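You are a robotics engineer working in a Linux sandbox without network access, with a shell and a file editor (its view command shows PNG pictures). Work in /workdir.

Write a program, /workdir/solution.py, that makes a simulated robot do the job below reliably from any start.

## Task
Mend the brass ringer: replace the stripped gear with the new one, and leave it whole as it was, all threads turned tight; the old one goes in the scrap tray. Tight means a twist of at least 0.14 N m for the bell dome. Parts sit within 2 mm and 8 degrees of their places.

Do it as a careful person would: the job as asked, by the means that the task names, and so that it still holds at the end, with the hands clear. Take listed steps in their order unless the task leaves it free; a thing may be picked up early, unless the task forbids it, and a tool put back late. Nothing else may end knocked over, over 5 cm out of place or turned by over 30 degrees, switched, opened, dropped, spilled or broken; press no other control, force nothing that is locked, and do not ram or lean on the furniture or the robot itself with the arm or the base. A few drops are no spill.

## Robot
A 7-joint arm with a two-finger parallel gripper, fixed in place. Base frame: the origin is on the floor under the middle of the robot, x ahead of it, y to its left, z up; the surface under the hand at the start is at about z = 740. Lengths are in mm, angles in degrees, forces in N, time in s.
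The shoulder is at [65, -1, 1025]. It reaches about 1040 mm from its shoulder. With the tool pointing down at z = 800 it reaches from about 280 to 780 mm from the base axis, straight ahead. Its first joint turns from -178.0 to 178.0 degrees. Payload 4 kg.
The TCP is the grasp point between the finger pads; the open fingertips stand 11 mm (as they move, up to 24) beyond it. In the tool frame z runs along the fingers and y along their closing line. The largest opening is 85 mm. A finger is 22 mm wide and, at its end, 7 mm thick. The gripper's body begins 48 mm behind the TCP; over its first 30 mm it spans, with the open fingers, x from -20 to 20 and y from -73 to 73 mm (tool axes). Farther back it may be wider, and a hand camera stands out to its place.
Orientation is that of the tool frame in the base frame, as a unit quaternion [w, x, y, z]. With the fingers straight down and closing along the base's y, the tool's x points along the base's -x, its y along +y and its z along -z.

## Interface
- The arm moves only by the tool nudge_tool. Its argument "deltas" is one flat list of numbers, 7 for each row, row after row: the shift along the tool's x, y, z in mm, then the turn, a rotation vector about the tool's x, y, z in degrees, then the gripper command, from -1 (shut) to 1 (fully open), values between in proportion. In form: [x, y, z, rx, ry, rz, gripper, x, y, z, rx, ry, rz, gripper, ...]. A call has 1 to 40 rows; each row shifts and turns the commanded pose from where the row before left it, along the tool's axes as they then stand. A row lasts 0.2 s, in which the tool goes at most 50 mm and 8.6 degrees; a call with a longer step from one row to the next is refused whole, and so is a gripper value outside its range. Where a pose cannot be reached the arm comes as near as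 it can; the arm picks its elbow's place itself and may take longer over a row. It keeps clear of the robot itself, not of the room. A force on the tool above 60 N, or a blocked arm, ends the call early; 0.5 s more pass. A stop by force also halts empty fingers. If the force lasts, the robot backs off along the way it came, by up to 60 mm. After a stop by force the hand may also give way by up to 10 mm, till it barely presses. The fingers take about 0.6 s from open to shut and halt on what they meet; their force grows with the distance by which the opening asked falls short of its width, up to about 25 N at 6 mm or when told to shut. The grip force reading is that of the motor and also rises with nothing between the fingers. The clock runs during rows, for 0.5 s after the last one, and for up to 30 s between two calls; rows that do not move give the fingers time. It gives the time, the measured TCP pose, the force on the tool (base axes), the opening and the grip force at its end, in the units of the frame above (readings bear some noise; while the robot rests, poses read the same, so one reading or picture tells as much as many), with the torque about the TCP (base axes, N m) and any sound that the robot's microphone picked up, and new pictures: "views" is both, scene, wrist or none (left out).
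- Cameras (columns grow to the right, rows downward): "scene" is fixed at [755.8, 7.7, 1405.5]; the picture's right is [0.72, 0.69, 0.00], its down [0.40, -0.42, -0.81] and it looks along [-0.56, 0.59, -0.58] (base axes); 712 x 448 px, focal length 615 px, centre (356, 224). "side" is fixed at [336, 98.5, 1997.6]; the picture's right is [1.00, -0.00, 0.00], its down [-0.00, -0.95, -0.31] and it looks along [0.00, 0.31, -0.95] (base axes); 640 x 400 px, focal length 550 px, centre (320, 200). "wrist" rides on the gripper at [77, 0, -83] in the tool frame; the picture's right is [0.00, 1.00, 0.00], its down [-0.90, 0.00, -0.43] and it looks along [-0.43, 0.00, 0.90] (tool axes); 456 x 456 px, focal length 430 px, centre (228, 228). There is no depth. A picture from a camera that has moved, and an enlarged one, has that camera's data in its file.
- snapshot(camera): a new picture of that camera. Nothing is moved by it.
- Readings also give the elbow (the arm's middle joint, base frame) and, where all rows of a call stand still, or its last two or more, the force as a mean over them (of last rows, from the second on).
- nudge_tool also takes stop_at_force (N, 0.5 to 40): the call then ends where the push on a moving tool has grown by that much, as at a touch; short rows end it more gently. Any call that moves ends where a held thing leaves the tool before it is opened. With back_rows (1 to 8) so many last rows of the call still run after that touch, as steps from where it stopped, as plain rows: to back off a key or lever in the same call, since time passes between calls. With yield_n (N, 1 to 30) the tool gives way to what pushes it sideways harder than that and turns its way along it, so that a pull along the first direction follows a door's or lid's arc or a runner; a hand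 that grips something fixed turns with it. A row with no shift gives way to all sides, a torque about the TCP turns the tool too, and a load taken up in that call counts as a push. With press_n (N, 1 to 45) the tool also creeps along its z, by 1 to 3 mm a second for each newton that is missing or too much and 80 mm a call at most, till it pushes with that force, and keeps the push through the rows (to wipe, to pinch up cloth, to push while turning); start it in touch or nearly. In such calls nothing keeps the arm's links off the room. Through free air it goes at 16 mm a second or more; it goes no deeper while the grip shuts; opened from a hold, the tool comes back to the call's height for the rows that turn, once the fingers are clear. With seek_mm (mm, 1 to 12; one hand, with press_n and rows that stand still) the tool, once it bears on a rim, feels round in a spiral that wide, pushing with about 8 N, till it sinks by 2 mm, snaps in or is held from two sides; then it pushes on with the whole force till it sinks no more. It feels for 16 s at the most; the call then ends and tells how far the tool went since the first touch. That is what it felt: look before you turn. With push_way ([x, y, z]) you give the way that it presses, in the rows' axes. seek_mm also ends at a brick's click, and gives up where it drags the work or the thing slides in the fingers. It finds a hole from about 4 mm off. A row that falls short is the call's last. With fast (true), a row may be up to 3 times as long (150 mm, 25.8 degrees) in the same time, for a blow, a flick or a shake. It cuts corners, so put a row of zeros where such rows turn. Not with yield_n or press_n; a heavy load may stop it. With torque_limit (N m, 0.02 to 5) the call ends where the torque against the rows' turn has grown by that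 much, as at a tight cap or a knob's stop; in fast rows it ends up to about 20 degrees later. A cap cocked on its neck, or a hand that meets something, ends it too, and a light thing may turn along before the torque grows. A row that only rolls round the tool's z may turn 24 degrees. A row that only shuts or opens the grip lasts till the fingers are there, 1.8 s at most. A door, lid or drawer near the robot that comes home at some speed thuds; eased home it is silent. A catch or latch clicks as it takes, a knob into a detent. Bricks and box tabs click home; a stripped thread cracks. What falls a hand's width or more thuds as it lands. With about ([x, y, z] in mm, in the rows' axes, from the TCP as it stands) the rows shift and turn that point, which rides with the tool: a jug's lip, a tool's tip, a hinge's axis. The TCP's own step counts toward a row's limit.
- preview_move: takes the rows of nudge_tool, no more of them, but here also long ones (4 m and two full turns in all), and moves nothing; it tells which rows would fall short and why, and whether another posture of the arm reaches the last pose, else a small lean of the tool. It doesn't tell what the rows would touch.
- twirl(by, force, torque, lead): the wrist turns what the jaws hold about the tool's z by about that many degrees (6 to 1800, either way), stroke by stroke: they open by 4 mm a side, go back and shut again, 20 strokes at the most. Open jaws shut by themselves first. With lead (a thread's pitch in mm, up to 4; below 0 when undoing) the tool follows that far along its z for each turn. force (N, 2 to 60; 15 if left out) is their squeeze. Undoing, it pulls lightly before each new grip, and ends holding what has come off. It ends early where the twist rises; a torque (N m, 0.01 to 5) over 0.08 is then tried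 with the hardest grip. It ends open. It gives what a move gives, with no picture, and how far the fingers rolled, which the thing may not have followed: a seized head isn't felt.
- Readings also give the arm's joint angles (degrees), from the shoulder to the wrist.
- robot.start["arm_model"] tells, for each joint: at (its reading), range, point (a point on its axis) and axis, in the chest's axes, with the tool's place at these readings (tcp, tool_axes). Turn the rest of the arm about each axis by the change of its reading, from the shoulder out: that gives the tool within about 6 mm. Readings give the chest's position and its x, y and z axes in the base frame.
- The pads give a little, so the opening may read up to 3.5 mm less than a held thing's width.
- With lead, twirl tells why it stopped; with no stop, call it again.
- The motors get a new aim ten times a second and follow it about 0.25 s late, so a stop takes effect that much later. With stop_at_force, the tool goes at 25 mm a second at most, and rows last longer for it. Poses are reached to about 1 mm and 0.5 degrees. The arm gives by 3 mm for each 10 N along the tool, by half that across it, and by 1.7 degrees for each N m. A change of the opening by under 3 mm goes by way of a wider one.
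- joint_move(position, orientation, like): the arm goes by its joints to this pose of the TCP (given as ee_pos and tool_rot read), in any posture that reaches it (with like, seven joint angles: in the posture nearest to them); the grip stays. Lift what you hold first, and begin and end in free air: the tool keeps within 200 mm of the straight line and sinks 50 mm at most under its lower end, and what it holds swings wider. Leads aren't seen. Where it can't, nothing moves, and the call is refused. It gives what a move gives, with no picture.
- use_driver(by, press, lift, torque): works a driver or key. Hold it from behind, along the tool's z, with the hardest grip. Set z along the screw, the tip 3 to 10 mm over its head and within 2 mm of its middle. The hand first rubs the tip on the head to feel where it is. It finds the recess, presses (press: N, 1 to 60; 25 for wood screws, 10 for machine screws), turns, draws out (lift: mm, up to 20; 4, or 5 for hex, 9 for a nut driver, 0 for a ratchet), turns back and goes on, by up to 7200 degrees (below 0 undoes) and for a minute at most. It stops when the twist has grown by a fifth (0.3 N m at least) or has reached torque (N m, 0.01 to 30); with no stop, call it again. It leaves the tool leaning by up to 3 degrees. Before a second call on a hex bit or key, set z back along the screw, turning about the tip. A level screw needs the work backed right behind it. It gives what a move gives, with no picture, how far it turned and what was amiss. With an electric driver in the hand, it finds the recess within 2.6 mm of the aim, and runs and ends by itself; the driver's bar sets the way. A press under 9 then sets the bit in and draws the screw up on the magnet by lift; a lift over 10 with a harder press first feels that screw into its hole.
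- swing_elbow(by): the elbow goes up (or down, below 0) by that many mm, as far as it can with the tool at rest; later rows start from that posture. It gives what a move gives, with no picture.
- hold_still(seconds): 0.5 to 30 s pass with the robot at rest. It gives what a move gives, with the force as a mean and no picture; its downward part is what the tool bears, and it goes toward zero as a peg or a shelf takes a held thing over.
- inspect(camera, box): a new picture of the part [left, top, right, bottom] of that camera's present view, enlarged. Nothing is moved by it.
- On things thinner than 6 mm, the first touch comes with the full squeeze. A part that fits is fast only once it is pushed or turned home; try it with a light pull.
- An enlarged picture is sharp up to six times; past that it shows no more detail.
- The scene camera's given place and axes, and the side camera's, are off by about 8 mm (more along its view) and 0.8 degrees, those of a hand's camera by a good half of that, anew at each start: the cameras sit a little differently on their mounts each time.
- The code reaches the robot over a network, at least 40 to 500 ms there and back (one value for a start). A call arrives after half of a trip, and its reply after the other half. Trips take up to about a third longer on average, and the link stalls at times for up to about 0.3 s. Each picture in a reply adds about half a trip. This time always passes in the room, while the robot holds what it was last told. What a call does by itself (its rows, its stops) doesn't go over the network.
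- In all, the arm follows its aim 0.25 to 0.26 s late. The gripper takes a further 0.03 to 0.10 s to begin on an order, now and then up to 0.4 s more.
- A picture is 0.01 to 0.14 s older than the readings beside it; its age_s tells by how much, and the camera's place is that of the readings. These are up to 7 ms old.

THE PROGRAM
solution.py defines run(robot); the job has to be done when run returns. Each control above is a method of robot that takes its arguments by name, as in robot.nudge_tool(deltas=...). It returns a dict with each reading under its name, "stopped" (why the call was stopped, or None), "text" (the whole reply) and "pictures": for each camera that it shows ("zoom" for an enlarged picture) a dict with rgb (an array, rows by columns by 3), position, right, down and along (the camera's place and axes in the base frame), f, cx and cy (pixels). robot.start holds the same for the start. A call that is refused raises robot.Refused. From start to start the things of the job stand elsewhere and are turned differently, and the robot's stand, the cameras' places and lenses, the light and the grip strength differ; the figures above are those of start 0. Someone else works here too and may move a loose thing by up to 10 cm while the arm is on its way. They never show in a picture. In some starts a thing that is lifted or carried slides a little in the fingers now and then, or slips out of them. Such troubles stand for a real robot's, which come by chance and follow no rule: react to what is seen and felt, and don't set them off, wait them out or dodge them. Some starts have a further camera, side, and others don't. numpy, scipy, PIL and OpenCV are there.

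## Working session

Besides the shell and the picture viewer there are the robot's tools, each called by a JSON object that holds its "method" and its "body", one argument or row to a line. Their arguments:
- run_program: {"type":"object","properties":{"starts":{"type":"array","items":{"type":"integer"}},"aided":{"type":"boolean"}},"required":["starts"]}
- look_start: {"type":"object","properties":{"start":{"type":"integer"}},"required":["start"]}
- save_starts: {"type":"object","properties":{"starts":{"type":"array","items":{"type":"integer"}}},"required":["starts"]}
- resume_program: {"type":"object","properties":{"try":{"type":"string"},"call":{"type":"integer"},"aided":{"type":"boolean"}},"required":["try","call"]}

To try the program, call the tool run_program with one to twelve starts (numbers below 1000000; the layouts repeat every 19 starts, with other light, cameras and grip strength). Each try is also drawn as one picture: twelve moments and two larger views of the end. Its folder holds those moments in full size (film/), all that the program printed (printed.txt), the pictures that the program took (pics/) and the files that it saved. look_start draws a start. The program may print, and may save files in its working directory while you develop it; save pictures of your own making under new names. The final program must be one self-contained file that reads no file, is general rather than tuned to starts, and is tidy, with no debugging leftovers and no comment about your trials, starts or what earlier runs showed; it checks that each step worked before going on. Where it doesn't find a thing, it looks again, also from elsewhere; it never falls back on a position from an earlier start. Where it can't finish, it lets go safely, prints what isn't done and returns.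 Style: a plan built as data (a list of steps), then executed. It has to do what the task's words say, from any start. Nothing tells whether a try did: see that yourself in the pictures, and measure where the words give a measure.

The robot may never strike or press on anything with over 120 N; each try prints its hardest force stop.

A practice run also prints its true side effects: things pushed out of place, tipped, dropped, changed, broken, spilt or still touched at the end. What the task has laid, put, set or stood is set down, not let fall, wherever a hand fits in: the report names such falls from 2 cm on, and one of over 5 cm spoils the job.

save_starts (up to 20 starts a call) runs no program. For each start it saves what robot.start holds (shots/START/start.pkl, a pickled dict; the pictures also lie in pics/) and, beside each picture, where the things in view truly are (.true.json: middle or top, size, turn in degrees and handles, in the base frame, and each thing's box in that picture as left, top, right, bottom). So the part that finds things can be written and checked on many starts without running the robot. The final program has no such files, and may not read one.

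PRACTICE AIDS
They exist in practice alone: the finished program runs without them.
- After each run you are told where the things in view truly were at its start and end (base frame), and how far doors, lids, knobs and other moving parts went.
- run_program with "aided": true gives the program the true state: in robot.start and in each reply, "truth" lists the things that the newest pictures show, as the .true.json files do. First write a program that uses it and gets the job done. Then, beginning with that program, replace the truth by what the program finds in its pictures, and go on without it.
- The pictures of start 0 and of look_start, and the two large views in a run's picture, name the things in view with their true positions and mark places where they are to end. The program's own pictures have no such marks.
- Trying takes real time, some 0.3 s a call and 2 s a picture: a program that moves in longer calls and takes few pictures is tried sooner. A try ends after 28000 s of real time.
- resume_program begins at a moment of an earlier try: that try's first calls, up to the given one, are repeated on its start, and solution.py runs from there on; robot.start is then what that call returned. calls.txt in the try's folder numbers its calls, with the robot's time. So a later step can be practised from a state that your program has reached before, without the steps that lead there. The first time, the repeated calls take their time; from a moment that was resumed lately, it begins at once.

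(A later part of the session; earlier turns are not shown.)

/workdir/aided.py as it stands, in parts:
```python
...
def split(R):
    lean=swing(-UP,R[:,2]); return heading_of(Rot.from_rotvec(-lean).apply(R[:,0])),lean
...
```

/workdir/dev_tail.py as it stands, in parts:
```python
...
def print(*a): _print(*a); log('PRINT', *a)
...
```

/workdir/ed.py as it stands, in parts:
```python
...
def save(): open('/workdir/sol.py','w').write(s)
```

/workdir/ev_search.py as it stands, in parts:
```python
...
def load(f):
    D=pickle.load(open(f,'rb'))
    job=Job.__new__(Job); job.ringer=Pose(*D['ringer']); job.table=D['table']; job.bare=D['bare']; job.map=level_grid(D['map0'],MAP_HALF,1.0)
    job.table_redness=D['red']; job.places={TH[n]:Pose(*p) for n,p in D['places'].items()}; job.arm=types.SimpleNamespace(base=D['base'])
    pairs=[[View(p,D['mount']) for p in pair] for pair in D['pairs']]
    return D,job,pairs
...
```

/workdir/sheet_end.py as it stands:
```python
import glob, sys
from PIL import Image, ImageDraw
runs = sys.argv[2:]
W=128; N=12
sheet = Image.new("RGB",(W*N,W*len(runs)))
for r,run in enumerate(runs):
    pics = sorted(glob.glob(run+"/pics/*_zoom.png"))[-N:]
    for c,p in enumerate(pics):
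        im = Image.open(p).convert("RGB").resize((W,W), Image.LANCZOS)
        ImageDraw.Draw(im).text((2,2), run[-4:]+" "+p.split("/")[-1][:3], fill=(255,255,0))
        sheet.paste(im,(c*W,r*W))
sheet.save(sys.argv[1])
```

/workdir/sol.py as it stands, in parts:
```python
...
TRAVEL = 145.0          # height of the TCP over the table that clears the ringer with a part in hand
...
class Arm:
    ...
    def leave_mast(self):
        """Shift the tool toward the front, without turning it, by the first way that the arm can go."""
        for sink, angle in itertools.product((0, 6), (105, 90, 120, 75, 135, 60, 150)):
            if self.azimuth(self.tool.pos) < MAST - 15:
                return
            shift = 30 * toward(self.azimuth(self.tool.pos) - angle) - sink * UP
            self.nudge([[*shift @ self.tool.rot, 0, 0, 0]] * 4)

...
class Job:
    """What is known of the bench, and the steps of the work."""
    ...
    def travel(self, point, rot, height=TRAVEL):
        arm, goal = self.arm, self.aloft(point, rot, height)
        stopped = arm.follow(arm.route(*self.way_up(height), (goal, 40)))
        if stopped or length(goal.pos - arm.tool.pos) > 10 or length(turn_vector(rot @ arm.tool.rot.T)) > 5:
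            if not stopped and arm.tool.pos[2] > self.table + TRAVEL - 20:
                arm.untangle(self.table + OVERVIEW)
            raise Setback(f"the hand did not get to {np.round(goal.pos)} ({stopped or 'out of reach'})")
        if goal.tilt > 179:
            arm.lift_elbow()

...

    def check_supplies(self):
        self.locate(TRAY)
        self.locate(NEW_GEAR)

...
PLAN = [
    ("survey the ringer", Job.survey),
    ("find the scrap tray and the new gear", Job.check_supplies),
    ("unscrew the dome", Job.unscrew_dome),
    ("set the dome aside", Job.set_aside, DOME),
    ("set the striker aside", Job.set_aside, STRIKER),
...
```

View /workdir/end_a.png

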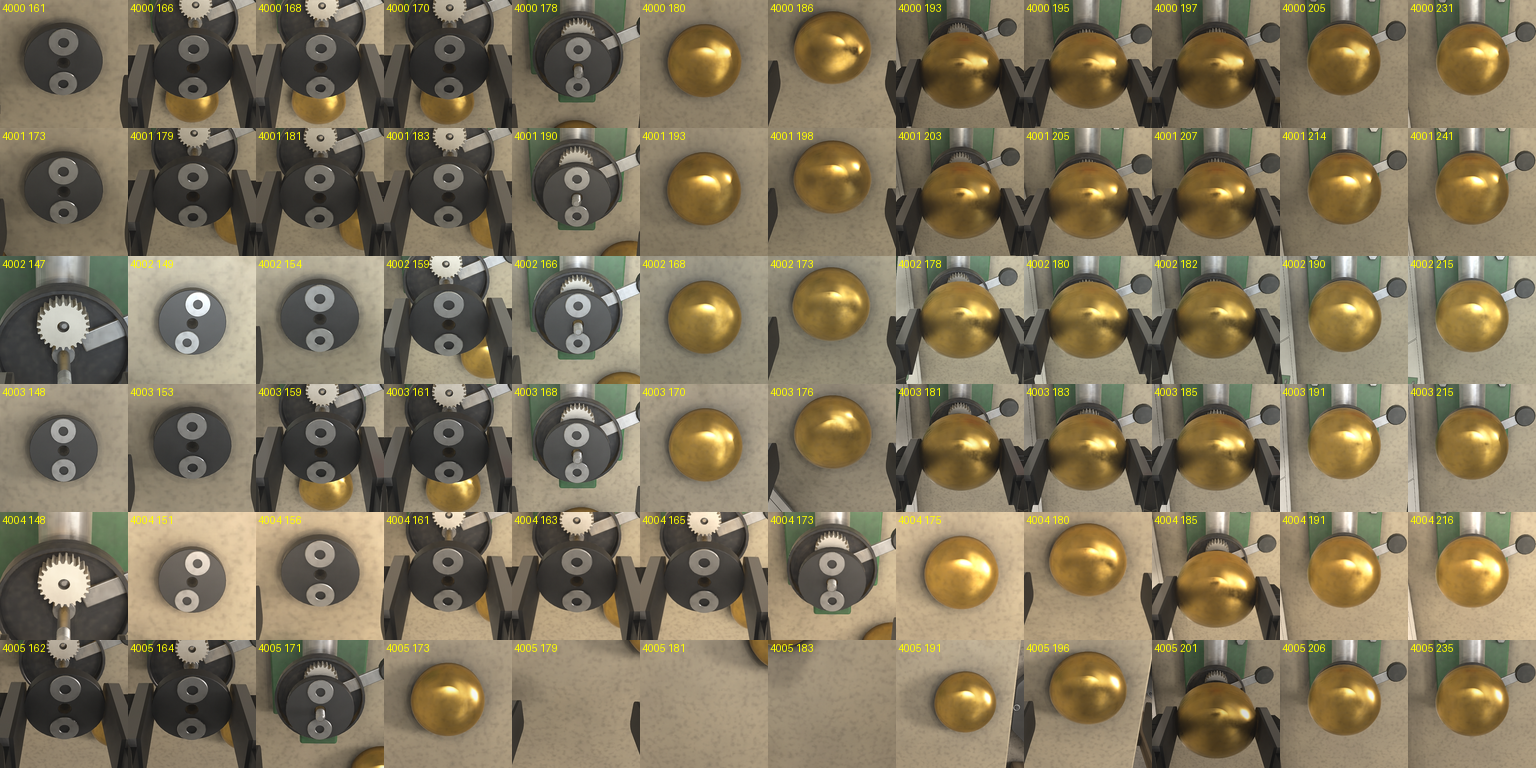

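View /workdir/end_b.png

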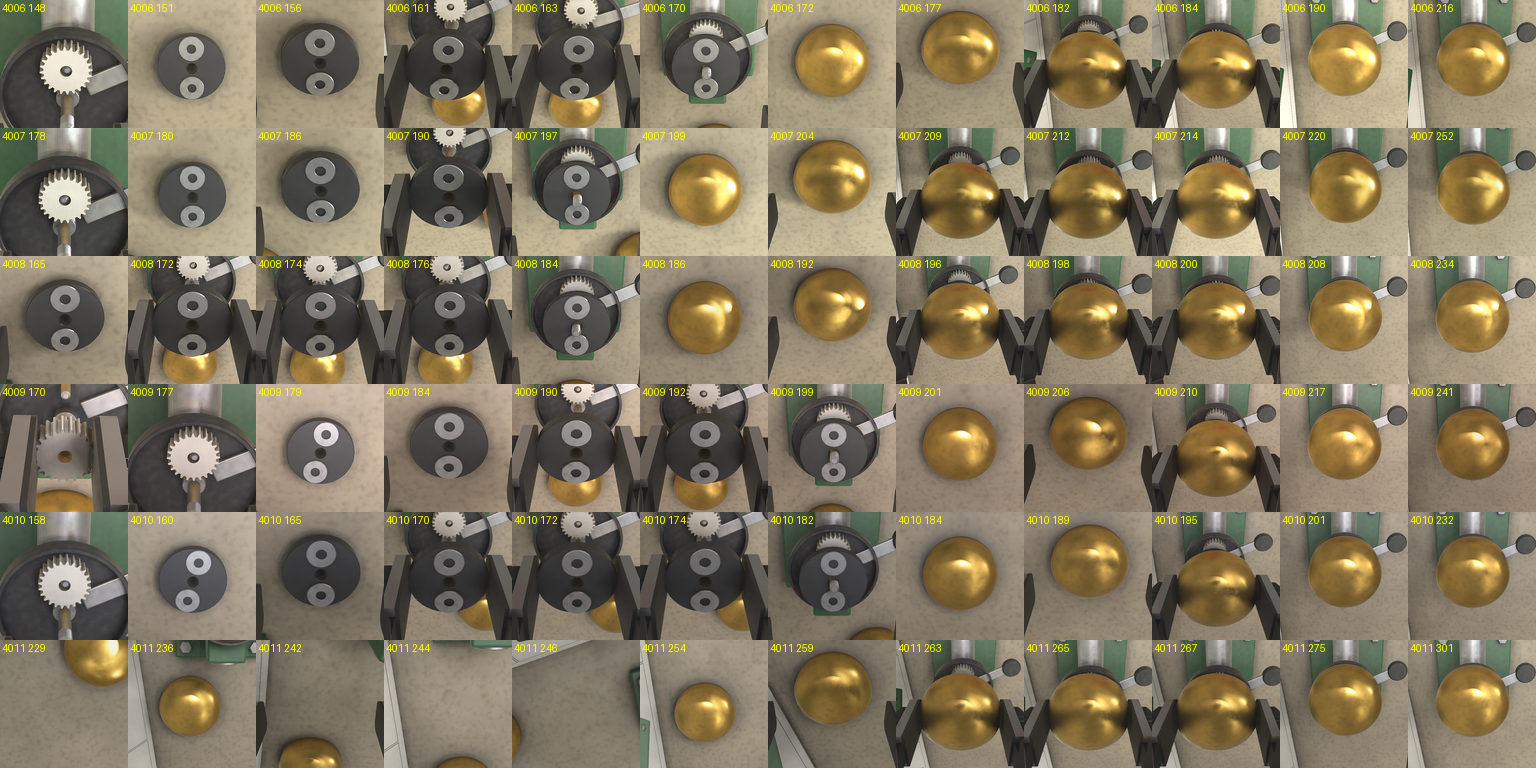

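View /workdir/end_4011.png

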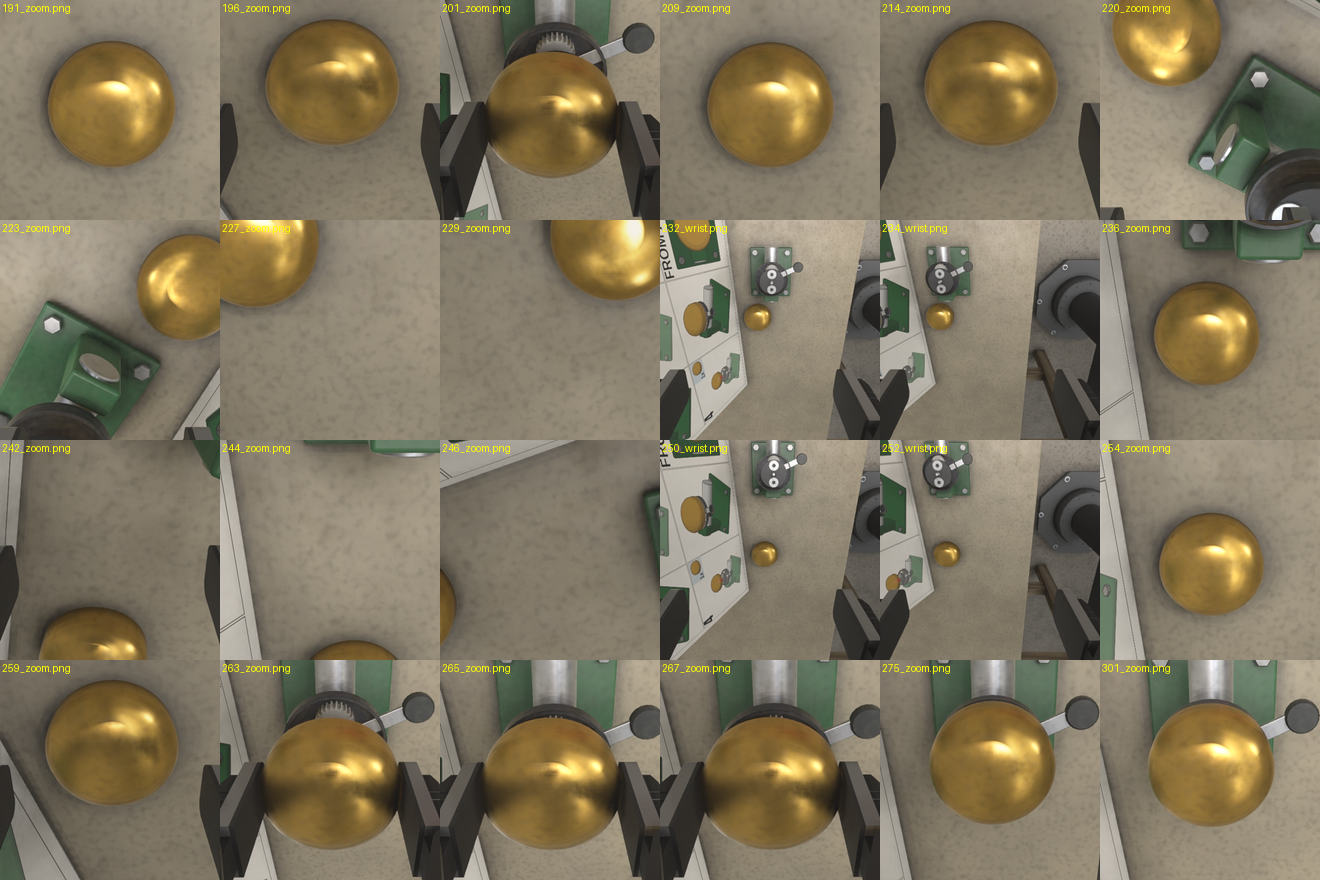

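{"method": "run_program", "body": {
  "starts": [4012,4013,4014,4015,4016,4017,4018,4019,4020,4021,4022,4023]
}}

```text
start 4012: the program ran to its end; ended at 594 s after 193 calls; force stops 0; side effects: none; picture: runs/059_start4012/film.png
truly, at the start (base frame, mm): new gear middle [271.0, 391.0, 746.0], turned -52.0 degrees; bell dome middle [330.0, 418.0, 826.0], turned 0.0 degrees; scrap tray top [427.0, 355.0, 744.0], turned -33.0 degrees; scrap tray middle [427.0, 355.0, 754.0], turned -33.0 degrees; leaflet middle [398.0, 576.0, 873.0], turned 1.0 degrees
truly, at the end (base frame, mm): new gear middle [345.0, 418.0, 812.0], turned 113.0 degrees; bell dome middle [330.0, 418.0, 826.0], turned 3.0 degrees; stripped gear middle [428.0, 354.0, 750.0], turned 30.0 degrees; scrap tray top [427.0, 355.0, 744.0], turned -33.0 degrees; leaflet middle [398.0, 576.0, 873.0], turned 1.0 degrees; scrap tray middle [427.0, 355.0, 754.0], turned -33.0 degrees; swarf magnet middle [695.0, 353.0, 751.0], turned 0.0 degrees
The ringer is mended.

start 4013: the program ran to its end; ended at 483 s after 177 calls; force stops 0; side effects: none; picture: runs/059_start4013/film.png
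truly, at the start (base frame, mm): new gear middle [249.0, -321.0, 746.0], turned 150.0 degrees; bell dome middle [368.0, -330.0, 826.0], turned -90.0 degrees; scrap tray top [351.0, -475.0, 744.0], turned -40.0 degrees; leaflet middle [543.0, -338.0, 873.0], turned -90.0 degrees; scrap tray middle [351.0, -475.0, 754.0], turned -40.0 degrees
truly, at the end (base frame, mm): new gear middle [368.0, -346.0, 812.0], turned 150.0 degrees; bell dome middle [368.0, -330.0, 826.0], turned -33.0 degrees; stripped gear middle [351.0, -472.0, 750.0], turned -105.0 degrees; scrap tray top [351.0, -475.0, 744.0], turned -40.0 degrees; leaflet middle [543.0, -338.0, 873.0], turned -90.0 degrees; scrap tray middle [351.0, -475.0, 754.0], turned -40.0 degrees; swarf magnet middle [303.0, -695.0, 751.0], turned -90.0 degrees
The ringer is mended.

start 4014: the program ran to its end; ended at 494 s after 190 calls; force stops 0; side effects: none; picture: runs/059_start4014/film.png
truly, at the start (base frame, mm): new gear middle [238.0, 457.0, 746.0], turned -73.0 degrees; bell dome middle [330.0, 418.0, 826.0], turned 0.0 degrees; scrap tray top [463.0, 335.0, 744.0], turned -42.0 degrees
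truly, at the end (base frame, mm): new gear middle [346.0, 418.0, 812.0], turned -30.0 degrees; bell dome middle [330.0, 418.0, 826.0], turned 66.0 degrees; stripped gear middle [464.0, 334.0, 750.0], turned 30.0 degrees; scrap tray top [463.0, 335.0, 744.0], turned -42.0 degrees; leaflet middle [369.0, 593.0, 873.0], turned 2.0 degrees; scrap tray middle [463.0, 335.0, 754.0], turned -42.0 degrees; swarf magnet middle [695.0, 353.0, 751.0], turned 0.0 degrees
The ringer is mended.

start 4015: the program ran to its end; ended at 484 s after 191 calls; force stops 0; side effects: none; picture: runs/059_start4015/film.png
truly, at the start (base frame, mm): new gear middle [461.0, 402.0, 746.0], turned 57.0 degrees; bell dome middle [330.0, 518.0, 826.0], turned 0.0 degrees; scrap tray top [535.0, 483.0, 744.0], turned 0.0 degrees
truly, at the end (base frame, mm): new gear middle [346.0, 518.0, 812.0], turned 57.0 degrees; bell dome middle [330.0, 518.0, 826.0], turned 32.0 degrees; stripped gear middle [538.0, 483.0, 750.0], turned -74.0 degrees; scrap tray top [535.0, 483.0, 744.0], turned 0.0 degrees; leaflet middle [400.0, 691.0, 873.0], turned 2.0 degrees; scrap tray middle [535.0, 483.0, 754.0], turned 0.0 degrees; swarf magnet middle [695.0, 453.0, 751.0], turned 0.0 degrees
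The ringer is mended.

start 4016: the program ran to its end; ended at 684 s after 248 calls; force stops 0; side effects: none; picture: runs/059_start4016/film.png
truly, at the start (base frame, mm): new gear middle [517.0, 52.0, 746.0], turned 122.0 degrees; bell dome middle [529.0, 133.0, 826.0], turned -45.0 degrees; scrap tray top [618.0, -24.0, 744.0], turned 11.0 degrees; scrap tray middle [618.0, -24.0, 754.0], turned 11.0 degrees
truly, at the end (base frame, mm): new gear middle [540.0, 122.0, 812.0], turned 169.0 degrees; bell dome middle [529.0, 133.0, 826.0], turned -29.0 degrees; stripped gear middle [615.0, -22.0, 750.0], turned -60.0 degrees; scrap tray top [618.0, -24.0, 744.0], turned 11.0 degrees; leaflet middle [640.0, 275.0, 873.0], turned -45.0 degrees; scrap tray middle [618.0, -24.0, 754.0], turned 11.0 degrees
fit the striker: the striker is no longer where it was
The ringer is mended.

start 4017: the program ran to its end; ended at 493 s after 179 calls; force stops 0; side effects: none; picture: runs/059_start4017/film.png
truly, at the start (base frame, mm): new gear middle [162.0, 410.0, 746.0], turned 142.0 degrees; bell dome middle [280.0, 518.0, 826.0], turned 0.0 degrees; scrap tray top [472.0, 520.0, 744.0], turned -9.0 degrees; leaflet middle [388.0, 691.0, 873.0], turned -1.0 degrees; scrap tray middle [472.0, 520.0, 754.0], turned -9.0 degrees
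truly, at the end (base frame, mm): new gear middle [296.0, 518.0, 812.0], turned 143.0 degrees; bell dome middle [280.0, 518.0, 826.0], turned 70.0 degrees; stripped gear middle [474.0, 521.0, 750.0], turned -75.0 degrees; scrap tray top [472.0, 520.0, 744.0], turned -9.0 degrees; leaflet middle [388.0, 691.0, 873.0], turned -1.0 degrees; scrap tray middle [472.0, 520.0, 754.0], turned -9.0 degrees; swarf magnet middle [645.0, 453.0, 751.0], turned 0.0 degrees
The ringer is mended.

start 4018: the program ran to its end; ended at 488 s after 185 calls; force stops 0; side effects: none; picture: runs/059_start4018/film.png
truly, at the start (base frame, mm): new gear middle [232.0, 412.0, 746.0], turned -95.0 degrees; bell dome middle [230.0, 518.0, 826.0], turned 0.0 degrees; scrap tray top [335.0, 519.0, 744.0], turned 119.0 degrees
truly, at the end (base frame, mm): new gear middle [246.0, 518.0, 812.0], turned -95.0 degrees; bell dome middle [230.0, 518.0, 826.0], turned 39.0 degrees; stripped gear middle [333.0, 518.0, 750.0], turned 15.0 degrees; scrap tray top [335.0, 519.0, 744.0], turned 119.0 degrees; leaflet middle [230.0, 694.0, 873.0], turned 0.0 degrees; scrap tray middle [335.0, 519.0, 754.0], turned 119.0 degrees; swarf magnet middle [595.0, 453.0, 751.0], turned 0.0 degrees
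The ringer is mended.

start 4019: the program ran to its end; ended at 571 s after 193 calls; force stops 0; side effects: none; picture: runs/059_start4019/film.png
truly, at the start (base frame, mm): new gear middle [319.0, 379.0, 746.0], turned -22.0 degrees; bell dome middle [230.0, 468.0, 826.0], turned 0.0 degrees; scrap tray top [435.0, 433.0, 744.0], turned 0.0 degrees; leaflet middle [230.0, 644.0, 873.0], turned 0.0 degrees
truly, at the end (base frame, mm): new gear middle [246.0, 468.0, 812.0], turned -23.0 degrees; bell dome middle [230.0, 468.0, 826.0], turned 39.0 degrees; stripped gear middle [434.0, 436.0, 750.0], turned -75.0 degrees; scrap tray top [435.0, 433.0, 744.0], turned 0.0 degrees; leaflet middle [230.0, 644.0, 873.0], turned 0.0 degrees; scrap tray middle [435.0, 433.0, 754.0], turned 0.0 degrees; swarf magnet middle [595.0, 403.0, 751.0], turned 0.0 degrees
The ringer is mended.

start 4020: the program ran to its end; ended at 506 s after 185 calls; force stops 0; side effects: none; picture: runs/059_start4020/film.png
truly, at the start (base frame, mm): new gear middle [386.0, 495.0, 746.0], turned 116.0 degrees; bell dome middle [380.0, 568.0, 826.0], turned 0.0 degrees; scrap tray top [562.0, 560.0, 744.0], turned 123.0 degrees
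truly, at the end (base frame, mm): new gear middle [396.0, 568.0, 812.0], turned -154.0 degrees; bell dome middle [380.0, 568.0, 826.0], turned 61.0 degrees; stripped gear middle [564.0, 563.0, 750.0], turned 15.0 degrees; scrap tray top [562.0, 560.0, 744.0], turned 123.0 degrees; leaflet middle [398.0, 744.0, 873.0], turned 1.0 degrees; scrap tray middle [562.0, 560.0, 754.0], turned 123.0 degrees; swarf magnet middle [745.0, 503.0, 751.0], turned 0.0 degrees
The ringer is mended.

start 4021: the program ran to its end; ended at 490 s after 192 calls; force stops 0; side effects: none; picture: runs/059_start4021/film.png
truly, at the start (base frame, mm): new gear middle [310.0, 332.0, 746.0], turned -142.0 degrees; bell dome middle [330.0, 418.0, 826.0], turned 0.0 degrees; scrap tray top [535.0, 383.0, 744.0], turned 0.0 degrees; leaflet middle [344.0, 572.0, 873.0], turned -1.0 degrees; scrap tray middle [535.0, 383.0, 754.0], turned 0.0 degrees
truly, at the end (base frame, mm): new gear middle [345.0, 418.0, 812.0], turned -143.0 degrees; bell dome middle [330.0, 418.0, 826.0], turned 66.0 degrees; stripped gear middle [537.0, 383.0, 750.0], turned -75.0 degrees; scrap tray top [535.0, 383.0, 744.0], turned 0.0 degrees; leaflet middle [344.0, 572.0, 873.0], turned -1.0 degrees; scrap tray middle [535.0, 383.0, 754.0], turned 0.0 degrees; swarf magnet middle [695.0, 353.0, 751.0], turned 0.0 degrees
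The ringer is mended.

start 4022: the program ran to its end; ended at 580 s after 226 calls; force stops 0; side effects: none; picture: runs/059_start4022/film.png
truly, at the start (base frame, mm): new gear middle [322.0, 368.0, 746.0], turned -74.0 degrees; bell dome middle [280.0, 468.0, 826.0], turned 0.0 degrees; scrap tray top [418.0, 400.0, 744.0], turned 80.0 degrees
truly, at the end (base frame, mm): new gear middle [296.0, 468.0, 812.0], turned -59.0 degrees; bell dome middle [280.0, 468.0, 826.0], turned 74.0 degrees; stripped gear middle [417.0, 400.0, 750.0], turned -15.0 degrees; scrap tray top [418.0, 400.0, 744.0], turned 80.0 degrees; leaflet middle [279.0, 626.0, 873.0], turned -3.0 degrees; scrap tray middle [418.0, 400.0, 754.0], turned 80.0 degrees; swarf magnet middle [645.0, 403.0, 751.0], turned 0.0 degrees
survey the ringer: the hand did not get to [ 282.  424. 1060.] (stopped in row 1: the arm was blocked (arm near the robot's body); the commanded pose is now the measured one)
survey the ringer: the hand did not get to [ 282.  424. 1060.] (stopped in row 1: the arm was blocked (arm near the robot's body); the commanded pose is now the measured one)
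survey the ringer: the hand did not get to [ 282.  424. 1060.] (stopped in row 1: the arm was blocked (arm near the robot's body); the commanded pose is now the measured one)
survey the ringer: the hand did not get to [ 282.  424. 1060.] (stopped in row 1: the arm was blocked (arm near the robot's body); the commanded pose is now the measured one)
survey the ringer: the hand did not get to [ 283.  424. 1060.] (out of reach)
fit the striker: the striker is no longer where it was
The ringer is mended.

start 4023: the program ran to its end; ended at 484 s after 190 calls; force stops 0; side effects: none; picture: runs/059_start4023/film.png
truly, at the start (base frame, mm): new gear middle [362.0, 299.0, 746.0], turned 59.0 degrees; bell dome middle [330.0, 418.0, 826.0], turned 0.0 degrees; scrap tray top [535.0, 383.0, 744.0], turned 0.0 degrees; leaflet middle [306.0, 589.0, 873.0], turned 1.0 degrees; scrap tray middle [535.0, 383.0, 754.0], turned 0.0 degrees
truly, at the end (base frame, mm): new gear middle [345.0, 418.0, 812.0], turned 60.0 degrees; bell dome middle [330.0, 418.0, 826.0], turned 65.0 degrees; stripped gear middle [532.0, 384.0, 750.0], turned -75.0 degrees; scrap tray top [535.0, 383.0, 744.0], turned 0.0 degrees; leaflet middle [306.0, 589.0, 873.0], turned 1.0 degrees; scrap tray middle [535.0, 383.0, 754.0], turned 0.0 degrees; swarf magnet middle [695.0, 353.0, 751.0], turned 0.0 degrees
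The ringer is mended.
```

```bash
cd /workdir && head -40 runs/059_start4022/calls.txt | cut -c1-200; cat runs/059_start4022/pics/000_wrist.json; echo; head -25 runs/058_start4008/calls.txt | tr '\n' ';'; echo; head -25 runs/058_start4009/calls.txt | tr '\n' ';'; python3 sheet_end.py end_c.png runs/059_start401[2-7] && python3 sheet_end.py end_d.png runs/059_start401[89] runs/059_start402[0-3]; cat dev_tail.py
```

```text
1 0.1 s snapshot
2 0.4 s snapshot
3 2.0 s nudge_tool
4 2.2 s snapshot
5 2.5 s snapshot
6 4.3 s nudge_tool
7 4.5 s snapshot
8 4.8 s snapshot
9 6.5 s nudge_tool
10 6.7 s snapshot
11 7.0 s snapshot
12 8.9 s nudge_tool
13 9.1 s snapshot
14 9.4 s snapshot
15 11.3 s nudge_tool
16 13.0 s nudge_tool
17 19.0 s joint_move
18 19.2 s snapshot
19 19.6 s snapshot
20 24.3 s nudge_tool
21 24.5 s inspect
22 25.9 s nudge_tool
23 26.1 s inspect
24 28.4 s nudge_tool
25 28.6 s snapshot
26 31.8 s nudge_tool
27 32.0 s snapshot
28 35.2 s nudge_tool
29 35.4 s snapshot
30 38.8 s nudge_tool
31 40.3 s swing_elbow
32 40.5 s snapshot
33 43.1 s nudge_tool
34 43.3 s snapshot
35 48.7 s nudge_tool
36 48.9 s snapshot
37 59.4 s nudge_tool
38 59.6 s inspect
39 64.7 s nudge_tool
40 64.8 s inspect
{"position": [-75.7, 377.0, 1207.3], "right": [0.0007, 1.0, -0.0011], "down": [0.902, -0.0002, 0.4319], "along": [0.4319, -0.0014, -0.902], "f": 429.9, "cx": 228.0, "cy": 228.0, "age_s": 0.073}
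1 0.2 s snapshot;2 0.9 s snapshot;3 3.0 s nudge_tool;4 4.6 s nudge_tool;5 7.5 s nudge_tool;6 14.6 s joint_move;7 15.3 s snapshot;8 16.0 s snapshot;9 21.5 s nudge_tool;10 21.9 s inspect;11 23.7 s nudge_tool;12 24.2 s inspect;13 26.9 s nudge_tool;14 27.4 s snapshot;15 30.9 s nudge_tool;16 31.4 s snapshot;17 35.0 s nudge_tool;18 35.4 s snapshot;19 39.1 s nudge_tool;20 39.6 s snapshot;21 42.6 s nudge_tool;22 43.1 s snapshot;23 48.9 s nudge_tool;24 49.5 s snapshot;25 60.7 s nudge_tool;
1 0.1 s snapshot;2 0.3 s snapshot;3 2.2 s nudge_tool;4 2.9 s nudge_tool;5 3.7 s nudge_tool;6 5.2 s nudge_tool;7 7.4 s nudge_tool;8 14.7 s joint_move;9 14.9 s snapshot;10 15.1 s snapshot;11 20.2 s nudge_tool;12 20.3 s inspect;13 22.2 s nudge_tool;14 22.3 s inspect;15 25.6 s nudge_tool;16 25.7 s snapshot;17 28.9 s nudge_tool;18 29.0 s snapshot;19 32.1 s nudge_tool;20 32.2 s snapshot;21 35.4 s nudge_tool;22 35.5 s snapshot;23 38.0 s nudge_tool;24 38.1 s snapshot;25 43.4 s nudge_tool;

# ---- development logging (not part of the final program)
import time as _time, pickle as _pickle, traceback as _tb
np.set_printoptions(suppress=True, linewidth=200, precision=2)
_LOG = open('log.txt', 'w')
def log(*a): _print(*a, file=_LOG, flush=True)
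class _Robot:
    def __init__(s, robot): s._r = robot; s.start = robot.start; s.Refused = robot.Refused; s.n = 0; s.truth = {}
    def __getattr__(s, name):
        f = getattr(s._r, name)
        def call(**kw):
            s.n += 1; r = f(**kw)
            for t in r.get('truth') or []: s.truth[t['name']] = t
            o = {k: v for k, v in kw.items() if k != 'deltas'}
            if name in ('snapshot', 'inspect'):
                log(f'  #{s.n}', name, [(t['name'], t.get('centre'), t.get('tilt'), t.get('yaw')) for t in r.get('truth') or [] if 'gear' in t['name'] or 'bell' in t['name']])
            else:
                log(f'  #{s.n}', r['time'], name[:5], len(kw.get('deltas', [])) // 7, o or '', r['ee_pos'], 'F', r['contact_force'], 'Tz', r['ft_torque'][2], 'gap', r['finger_gap'], 'j7', r['joint angles'][6], 'j3', r['joint angles'][2], r.get('fingers rolled', ''), (r['stopped'] or '')[:90])
            return r
        return call
def _show(v):
    if isinstance(v, Pose): return f'<{v.pos} tilt {v.tilt:.1f} to {heading_of(v.axis):.0f} x {heading_of(v.rot[:,0]):.1f} m {v.match:.2f}>'
    if isinstance(v, Thing): return v.name
    if isinstance(v, (np.ndarray, float, bool, np.bool_, tuple)): return str(v)[:90]
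    return '' if v is not None else 'None'
def _wrap(owner, name, n=2):
    f = owner[name] if isinstance(owner, dict) else getattr(owner, name)
    def g(*a, **k):
        t = _time.process_time(); r = f(*a, **k)
        log(name, *[_show(v) for v in a[:n]], '->', _show(r), f'{_time.process_time()-t:.1f}s' * (isinstance(owner, dict))); return r
    owner.__setitem__(name, g) if isinstance(owner, dict) else setattr(owner, name, g)
for _n, _k in (('fit', 3), ('calibrate', 0), ('fit_lying', 1)): _wrap(globals(), _n, _k)
for _n in ('measure', 'choose_grasp', 'choose_setting', 'free_spot', 'see_held', 'held_squarely', 'holds_twist'): _wrap(Job, _n)
_follow = Arm.follow
def _f(self, poses, **o):
    a = self.aim; t = self.tool; r = _follow(self, poses, **o)
    if not r and 'yield_n' not in o: log('     ERR', round(float(length(poses[-1].pos - a.pos)), 1), self.tool.pos - poses[-1].pos, t.pos - a.pos, turn_vector(self.tool.rot @ poses[-1].rot.T))
    return r
Arm.follow = _f
_carry_out = carry_out
def carry_out(job, words, *a):
    log('=====', words, job.robot.n)
    try: return _carry_out(job, words, *a)
    except Exception: print(_tb.format_exc()[-900:]); return False
    finally:
        log('ringer', _show(job.ringer), 'table', job.table, 'offset', job.arm.offset, 'mount', list(job.arm.mount.round(3)))
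        state = {k: v for k, v in vars(job).items() if k not in ('robot', 'arm', 'places', 'survey_views', 'map', 'ringer', 'grasp', 'failed_grasps')}
        _pickle.dump(dict(state=state, mount=job.arm.mount, offset=job.arm.offset, ringer=job.ringer and (job.ringer.pos, job.ringer.rot)), open('state.pkl', 'wb'))
_print = print
def print(*a): _print(*a); log('PRINT', *a)
_run = run
def run(robot): _run(_Robot(robot))
_has_colour = Job.has_colour
def _hc(self, thing, pose, view):
    r = _has_colour(self, thing, pose, view)
    if pose.match: log('   colour', thing.name, round(redness(view, pose.place(circle(0.6 * thing.radius, -thing.waist / 2, 24)[:, 0])) - self.table_redness, 2), r)
    return r
Job.has_colour = _hc
_spots = Job.spots
def _sp(self, thing, views):
    r = _spots(self, thing, views); log('   spots', thing.name, [(*p.pos[:2].round().astype(int).tolist(), round(float(p.match), 2)) for p in r[:5]]); return r
Job.spots = _sp
```

View /workdir/runs/059_start4022/film.png

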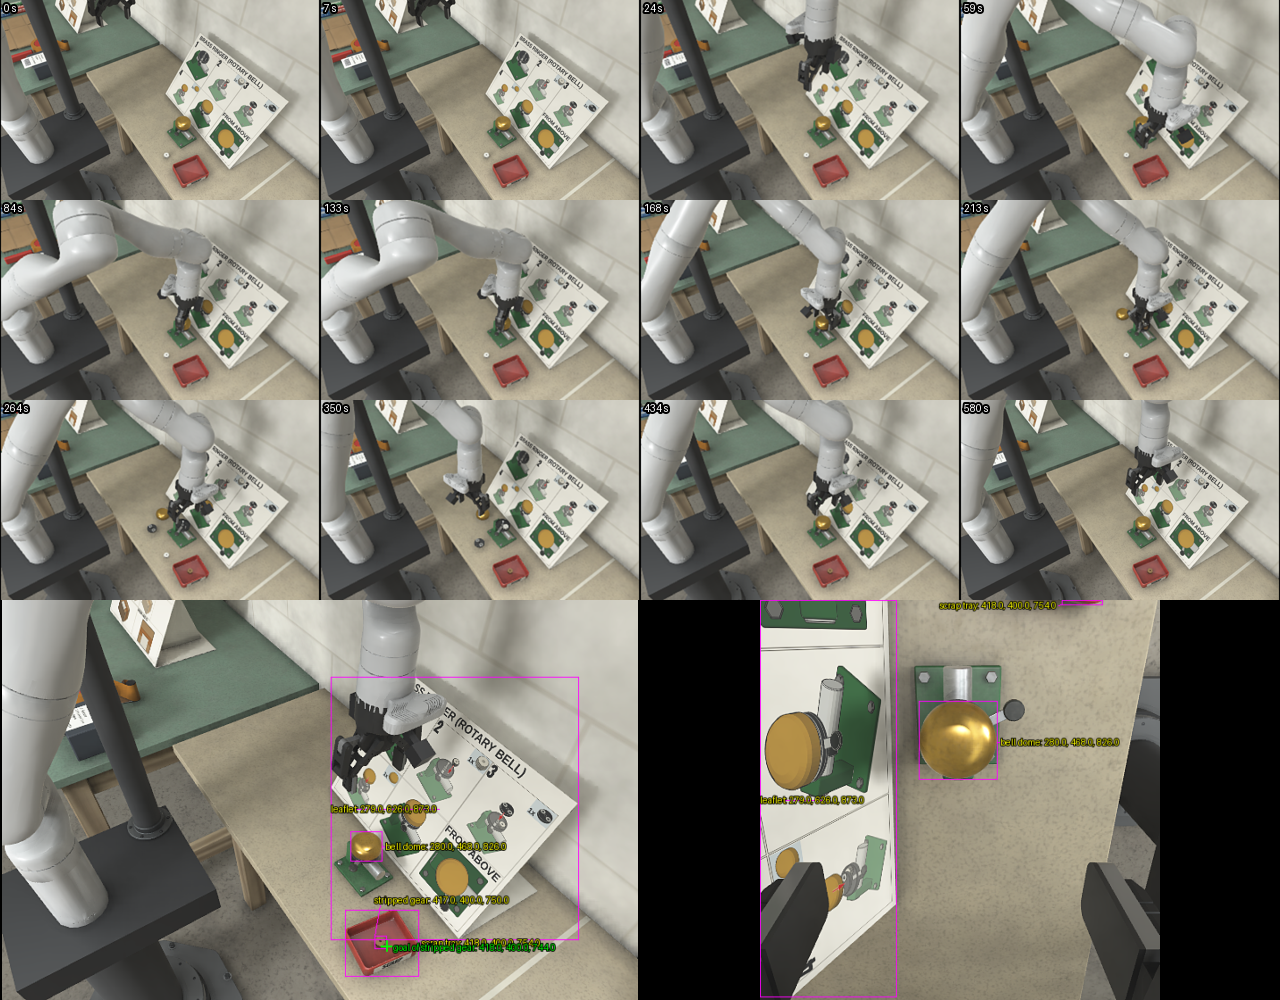

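{"method": "save_starts", "body": {
  "starts": [4022,4008,4009]
}}

```text
shots/4022: start.pkl, pics/000_scene.true.json, pics/000_wrist.true.json, pics/000_side.true.json
shots/4008: start.pkl, pics/000_scene.true.json, pics/000_wrist.true.json, pics/000_side.true.json
shots/4009: start.pkl, pics/000_scene.true.json, pics/000_wrist.true.json, pics/000_side.true.json
```

```bash
cd /workdir && cat > az.py <<'EOF'
import pickle, glob, numpy as np
rows=[]
for p in glob.glob('shots/*/start.pkl'):
    s=pickle.load(open(p,'rb')); n=int(p.split('/')[1])
    b=np.add(s['chest position'], s['arm_model']['point'][0]); d=np.subtract(s['ee_pos'],b)
    rows.append((round(float(np.degrees(np.arctan2(d[1],d[0]))),1), n, n%19, s['ee_pos'], round(float(np.hypot(*d[:2]))), s['joint angles']))
rows.sort(reverse=True)
print(len(rows))
for r in rows[:22]: print(r)
print('min z', min(r[3][2] for r in rows), 'min az', rows[-1][:4])
EOF
python3 az.py
```

```text
24
(104.5, 2008, 13, [-36.9, 374.5, 1108.0], 387, [86.3, 11.3, -22.7, 83.4, 4.4, 86.2, 71.1])
(102.6, 4008, 18, [-23.8, 375.4, 1117.9], 385, [89.7, 10.4, -15.9, 82.1, 2.9, 87.8, 74.5])
(101.6, 4009, 0, [-16.9, 375.9, 1121.9], 384, [93.8, 9.9, -9.4, 81.8, 1.6, 88.5, 76.9])
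(98.8, 4022, 13, [1.7, 376.2, 1123.7], 381, [98.0, 9.1, -0.7, 82.2, 0.1, 88.7, 81.2])
(97.0, 14, 14, [3.8, 459.7, 1041.3], 463, [94.0, 21.9, -4.2, 80.1, 1.6, 78.1, 81.7])
(88.8, 10, 10, [69.6, 454.3, 1045.7], 454, [88.7, 20.4, 0.2, 81.4, -0.1, 78.2, 91.4])
(74.4, 0, 0, [178.2, 424.1, 1069.3], 440, [74.5, 17.9, 0.4, 80.6, -0.1, 81.5, 105.8])
(64.9, 3, 3, [242.4, 390.7, 1017.8], 431, [63.6, 18.3, -1.7, 89.6, 0.5, 72.0, 114.7])
(62.6, 2006, 11, [257.3, 381.2, 1026.2], 429, [62.4, 17.7, -0.1, 88.9, 0.0, 73.4, 117.4])
(60.2, 11, 11, [269.6, 365.6, 1055.6], 422, [57.6, 15.8, -3.3, 86.1, 0.9, 78.1, 119.1])
(52.2, 2, 2, [317.8, 332.4, 1026.0], 421, [51.0, 16.6, -1.3, 90.5, 0.4, 72.9, 127.6])
(50.9, 13, 13, [324.5, 325.8, 1085.2], 420, [47.0, 15.0, -5.1, 81.8, 1.3, 83.2, 127.9])
(49.4, 15, 15, [324.1, 307.7, 1083.9], 405, [49.1, 12.9, -0.2, 84.7, 0.0, 82.4, 130.7])
(42.0, 5, 5, [429.9, 332.3, 1076.4], 497, [40.9, 25.9, -1.6, 67.3, 0.7, 86.8, 137.6])
(41.2, 6, 6, [370.7, 272.2, 1023.1], 413, [32.3, 16.3, -11.5, 92.0, 3.4, 72.0, 135.6])
(40.5, 12, 12, [373.2, 267.2, 1038.0], 412, [31.2, 15.6, -12.1, 90.2, 3.3, 74.6, 136.3])
(37.3, 8, 8, [453.5, 299.5, 1063.5], 494, [32.9, 25.9, -7.2, 70.0, 3.2, 84.3, 140.3])
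(34.8, 18, 18, [394.6, 233.0, 1073.0], 408, [15.4, 15.3, -25.7, 85.3, 6.7, 80.9, 138.6])
(27.6, 9, 9, [419.5, 188.1, 1018.6], 406, [-1.3, 19.2, -39.1, 93.1, 12.6, 72.1, 139.8])
(20.1, 1, 1, [438.5, 138.3, 1068.6], 403, [-22.9, 23.7, -63.5, 86.1, 21.2, 83.3, 138.8])
(9.9, 16, 16, [498.4, 76.2, 1049.0], 445, [-28.1, 31.6, -64.2, 81.3, 28.3, 84.4, 144.7])
(-11.4, 4, 4, [452.8, -79.2, 1094.7], 401, [3.1, 12.1, 18.9, 84.3, -3.9, 84.3, -164.2])
min z 1017.8 min az (-39.4, 17, 17, [443.2, -314.9, 1050.6])
```

View /workdir/end_c.png

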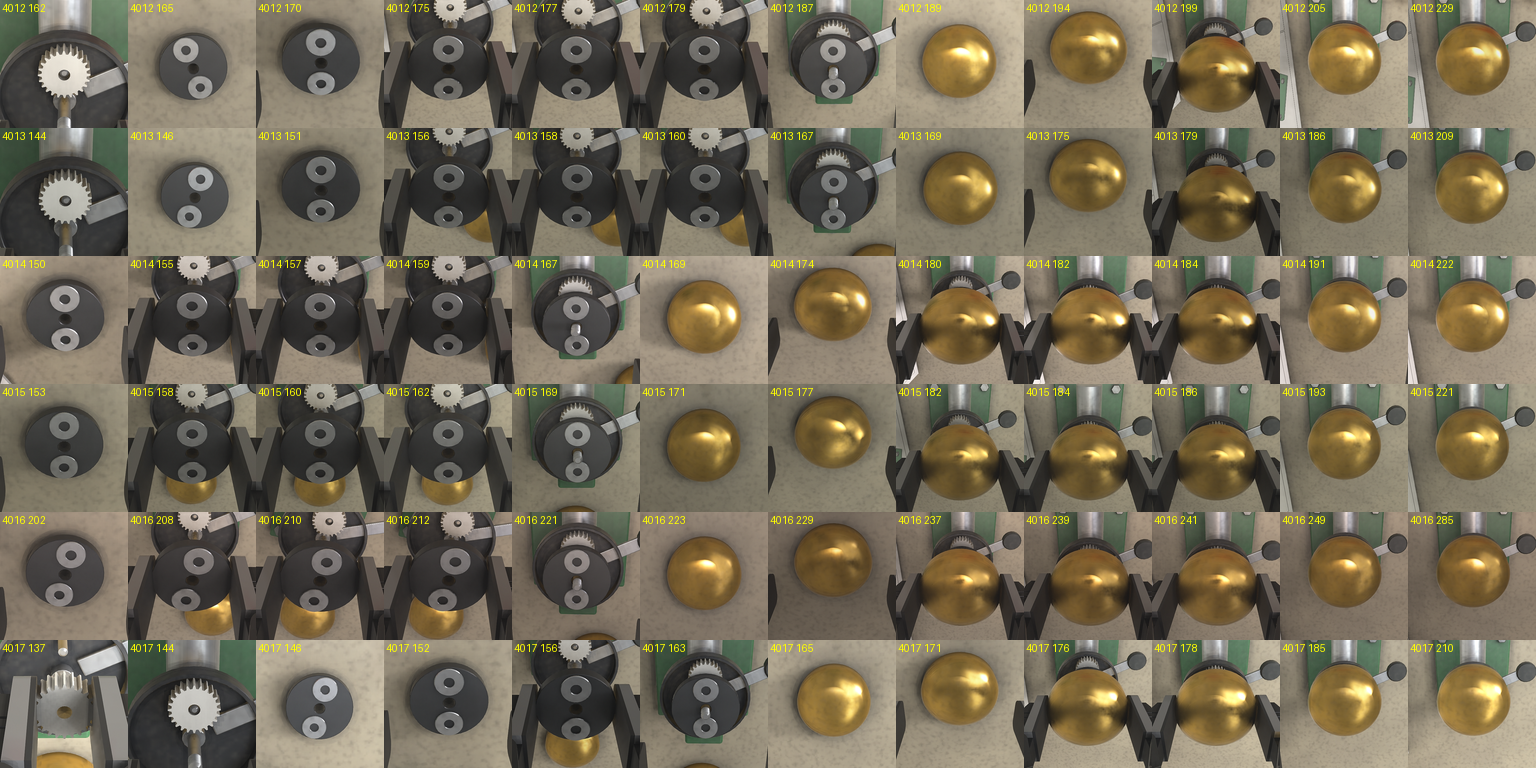

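View /workdir/end_d.png

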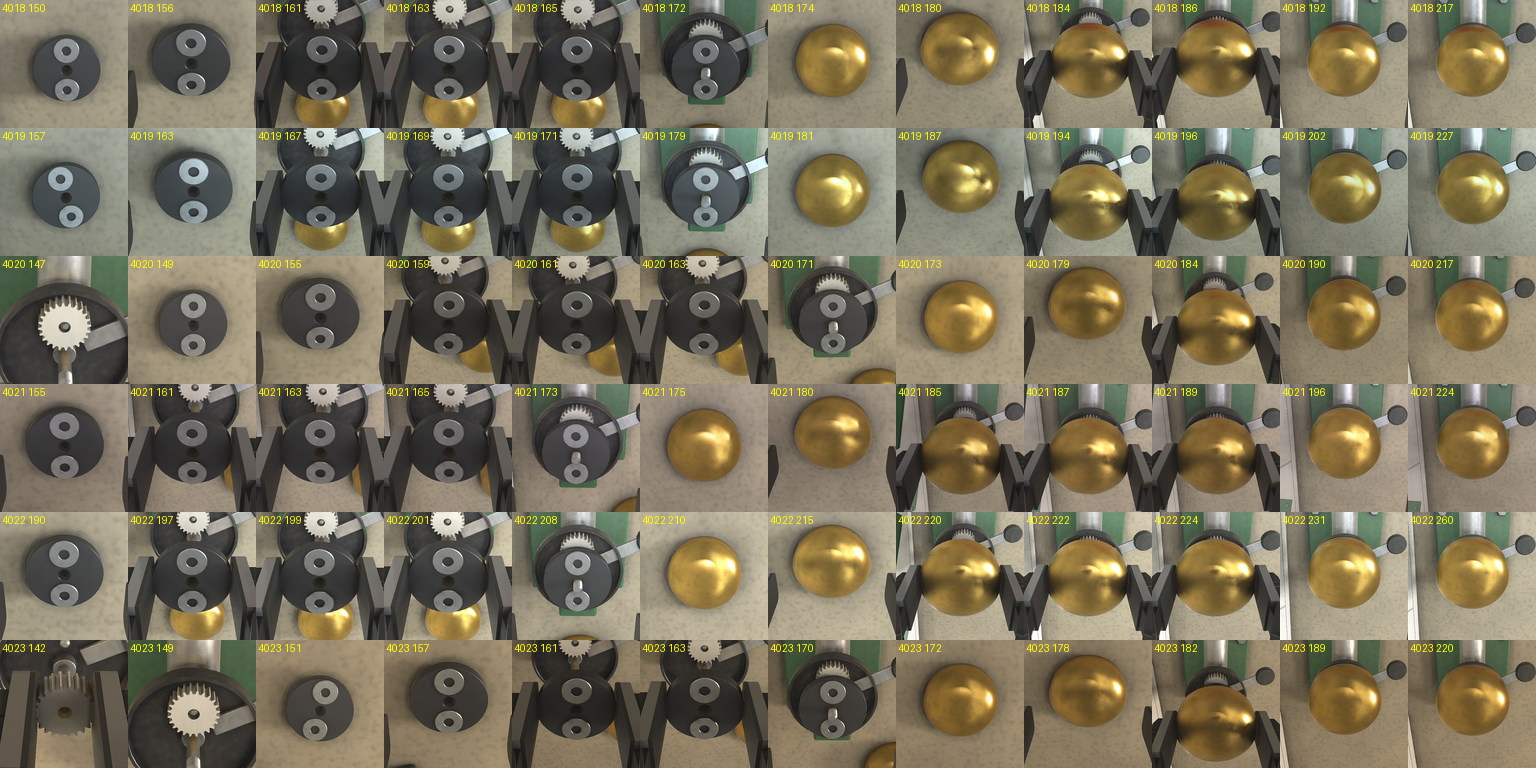

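```bash
cd /workdir && cp sol.py sol_v8.py && cat > e7.py <<'EOF'
import sys; sys.path.insert(0,'/workdir'); from ed import *
rep('''            if not stopped and arm.tool.pos[2] > self.table + TRAVEL - 20:
''','''            held_back = not stopped or "robot's body" in stopped       # by its own posture, and not by a touch
            if held_back and arm.tool.pos[2] > self.table + TRAVEL - 20:
''')
rep('''    def check_supplies(self):
''','''    def get_clear(self):
        self.arm.leave_mast()

    def check_supplies(self):
''')
rep('''    ("survey the ringer", Job.survey),
''','''    ("move away from the robot's mast", Job.get_clear),
    ("survey the ringer", Job.survey),
''')
save()
EOF
python3 e7.py && diff sol_v8.py sol.py
cat > dev_short.py <<'EOF'

PLAN[:] = [PLAN[0], ("find", Job.find_dome)]
EOF
cat sol.py dev_short.py dev_tail.py > solution.py
```

```text
894c894,895
<             if not stopped and arm.tool.pos[2] > self.table + TRAVEL - 20:
---
>             held_back = not stopped or "robot's body" in stopped       # by its own posture, and not by a touch
>             if held_back and arm.tool.pos[2] > self.table + TRAVEL - 20:
1360a1362,1364
>     def get_clear(self):
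>         self.arm.leave_mast()
> 
1528a1533
>     ("move away from the robot's mast", Job.get_clear),
```

{"method": "save_starts", "body": {
  "starts": [6004,6023,6042,6061,6080,6003,6022,6041,6060,6079,6017,6036,6055,6074,6018,6037,6056,6014,6033,6052]
}}

```text
shots/6004: start.pkl, pics/000_scene.true.json, pics/000_wrist.true.json, pics/000_side.true.json
shots/6023: start.pkl, pics/000_scene.true.json, pics/000_wrist.true.json, pics/000_side.true.json
shots/6042: start.pkl, pics/000_scene.true.json, pics/000_wrist.true.json, pics/000_side.true.json
shots/6061: start.pkl, pics/000_scene.true.json, pics/000_wrist.true.json, pics/000_side.true.json
shots/6080: start.pkl, pics/000_scene.true.json, pics/000_wrist.true.json, pics/000_side.true.json
shots/6003: start.pkl, pics/000_scene.true.json, pics/000_wrist.true.json, pics/000_side.true.json
shots/6022: start.pkl, pics/000_scene.true.json, pics/000_wrist.true.json, pics/000_side.true.json
shots/6041: start.pkl, pics/000_scene.true.json, pics/000_wrist.true.json, pics/000_side.true.json
shots/6060: start.pkl, pics/000_scene.true.json, pics/000_wrist.true.json, pics/000_side.true.json
shots/6079: start.pkl, pics/000_scene.true.json, pics/000_wrist.true.json, pics/000_side.true.json
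shots/6017: start.pkl, pics/000_scene.true.json, pics/000_wrist.true.json, pics/000_side.true.json
shots/6036: start.pkl, pics/000_scene.true.json, pics/000_wrist.true.json, pics/000_side.true.json
shots/6055: start.pkl, pics/000_scene.true.json, pics/000_wrist.true.json, pics/000_side.true.json
shots/6074: start.pkl, pics/000_scene.true.json, pics/000_wrist.true.json, pics/000_side.true.json
shots/6018: start.pkl, pics/000_scene.true.json, pics/000_wrist.true.json, pics/000_side.true.json
shots/6037: start.pkl, pics/000_scene.true.json, pics/000_wrist.true.json, pics/000_side.true.json
shots/6056: start.pkl, pics/000_scene.true.json, pics/000_wrist.true.json, pics/000_side.true.json
shots/6014: start.pkl, pics/000_scene.true.json, pics/000_wrist.true.json, pics/000_side.true.json
shots/6033: start.pkl, pics/000_scene.true.json, pics/000_wrist.true.json, pics/000_side.true.json
shots/6052: start.pkl, pics/000_scene.true.json, pics/000_wrist.true.json, pics/000_side.true.json
```

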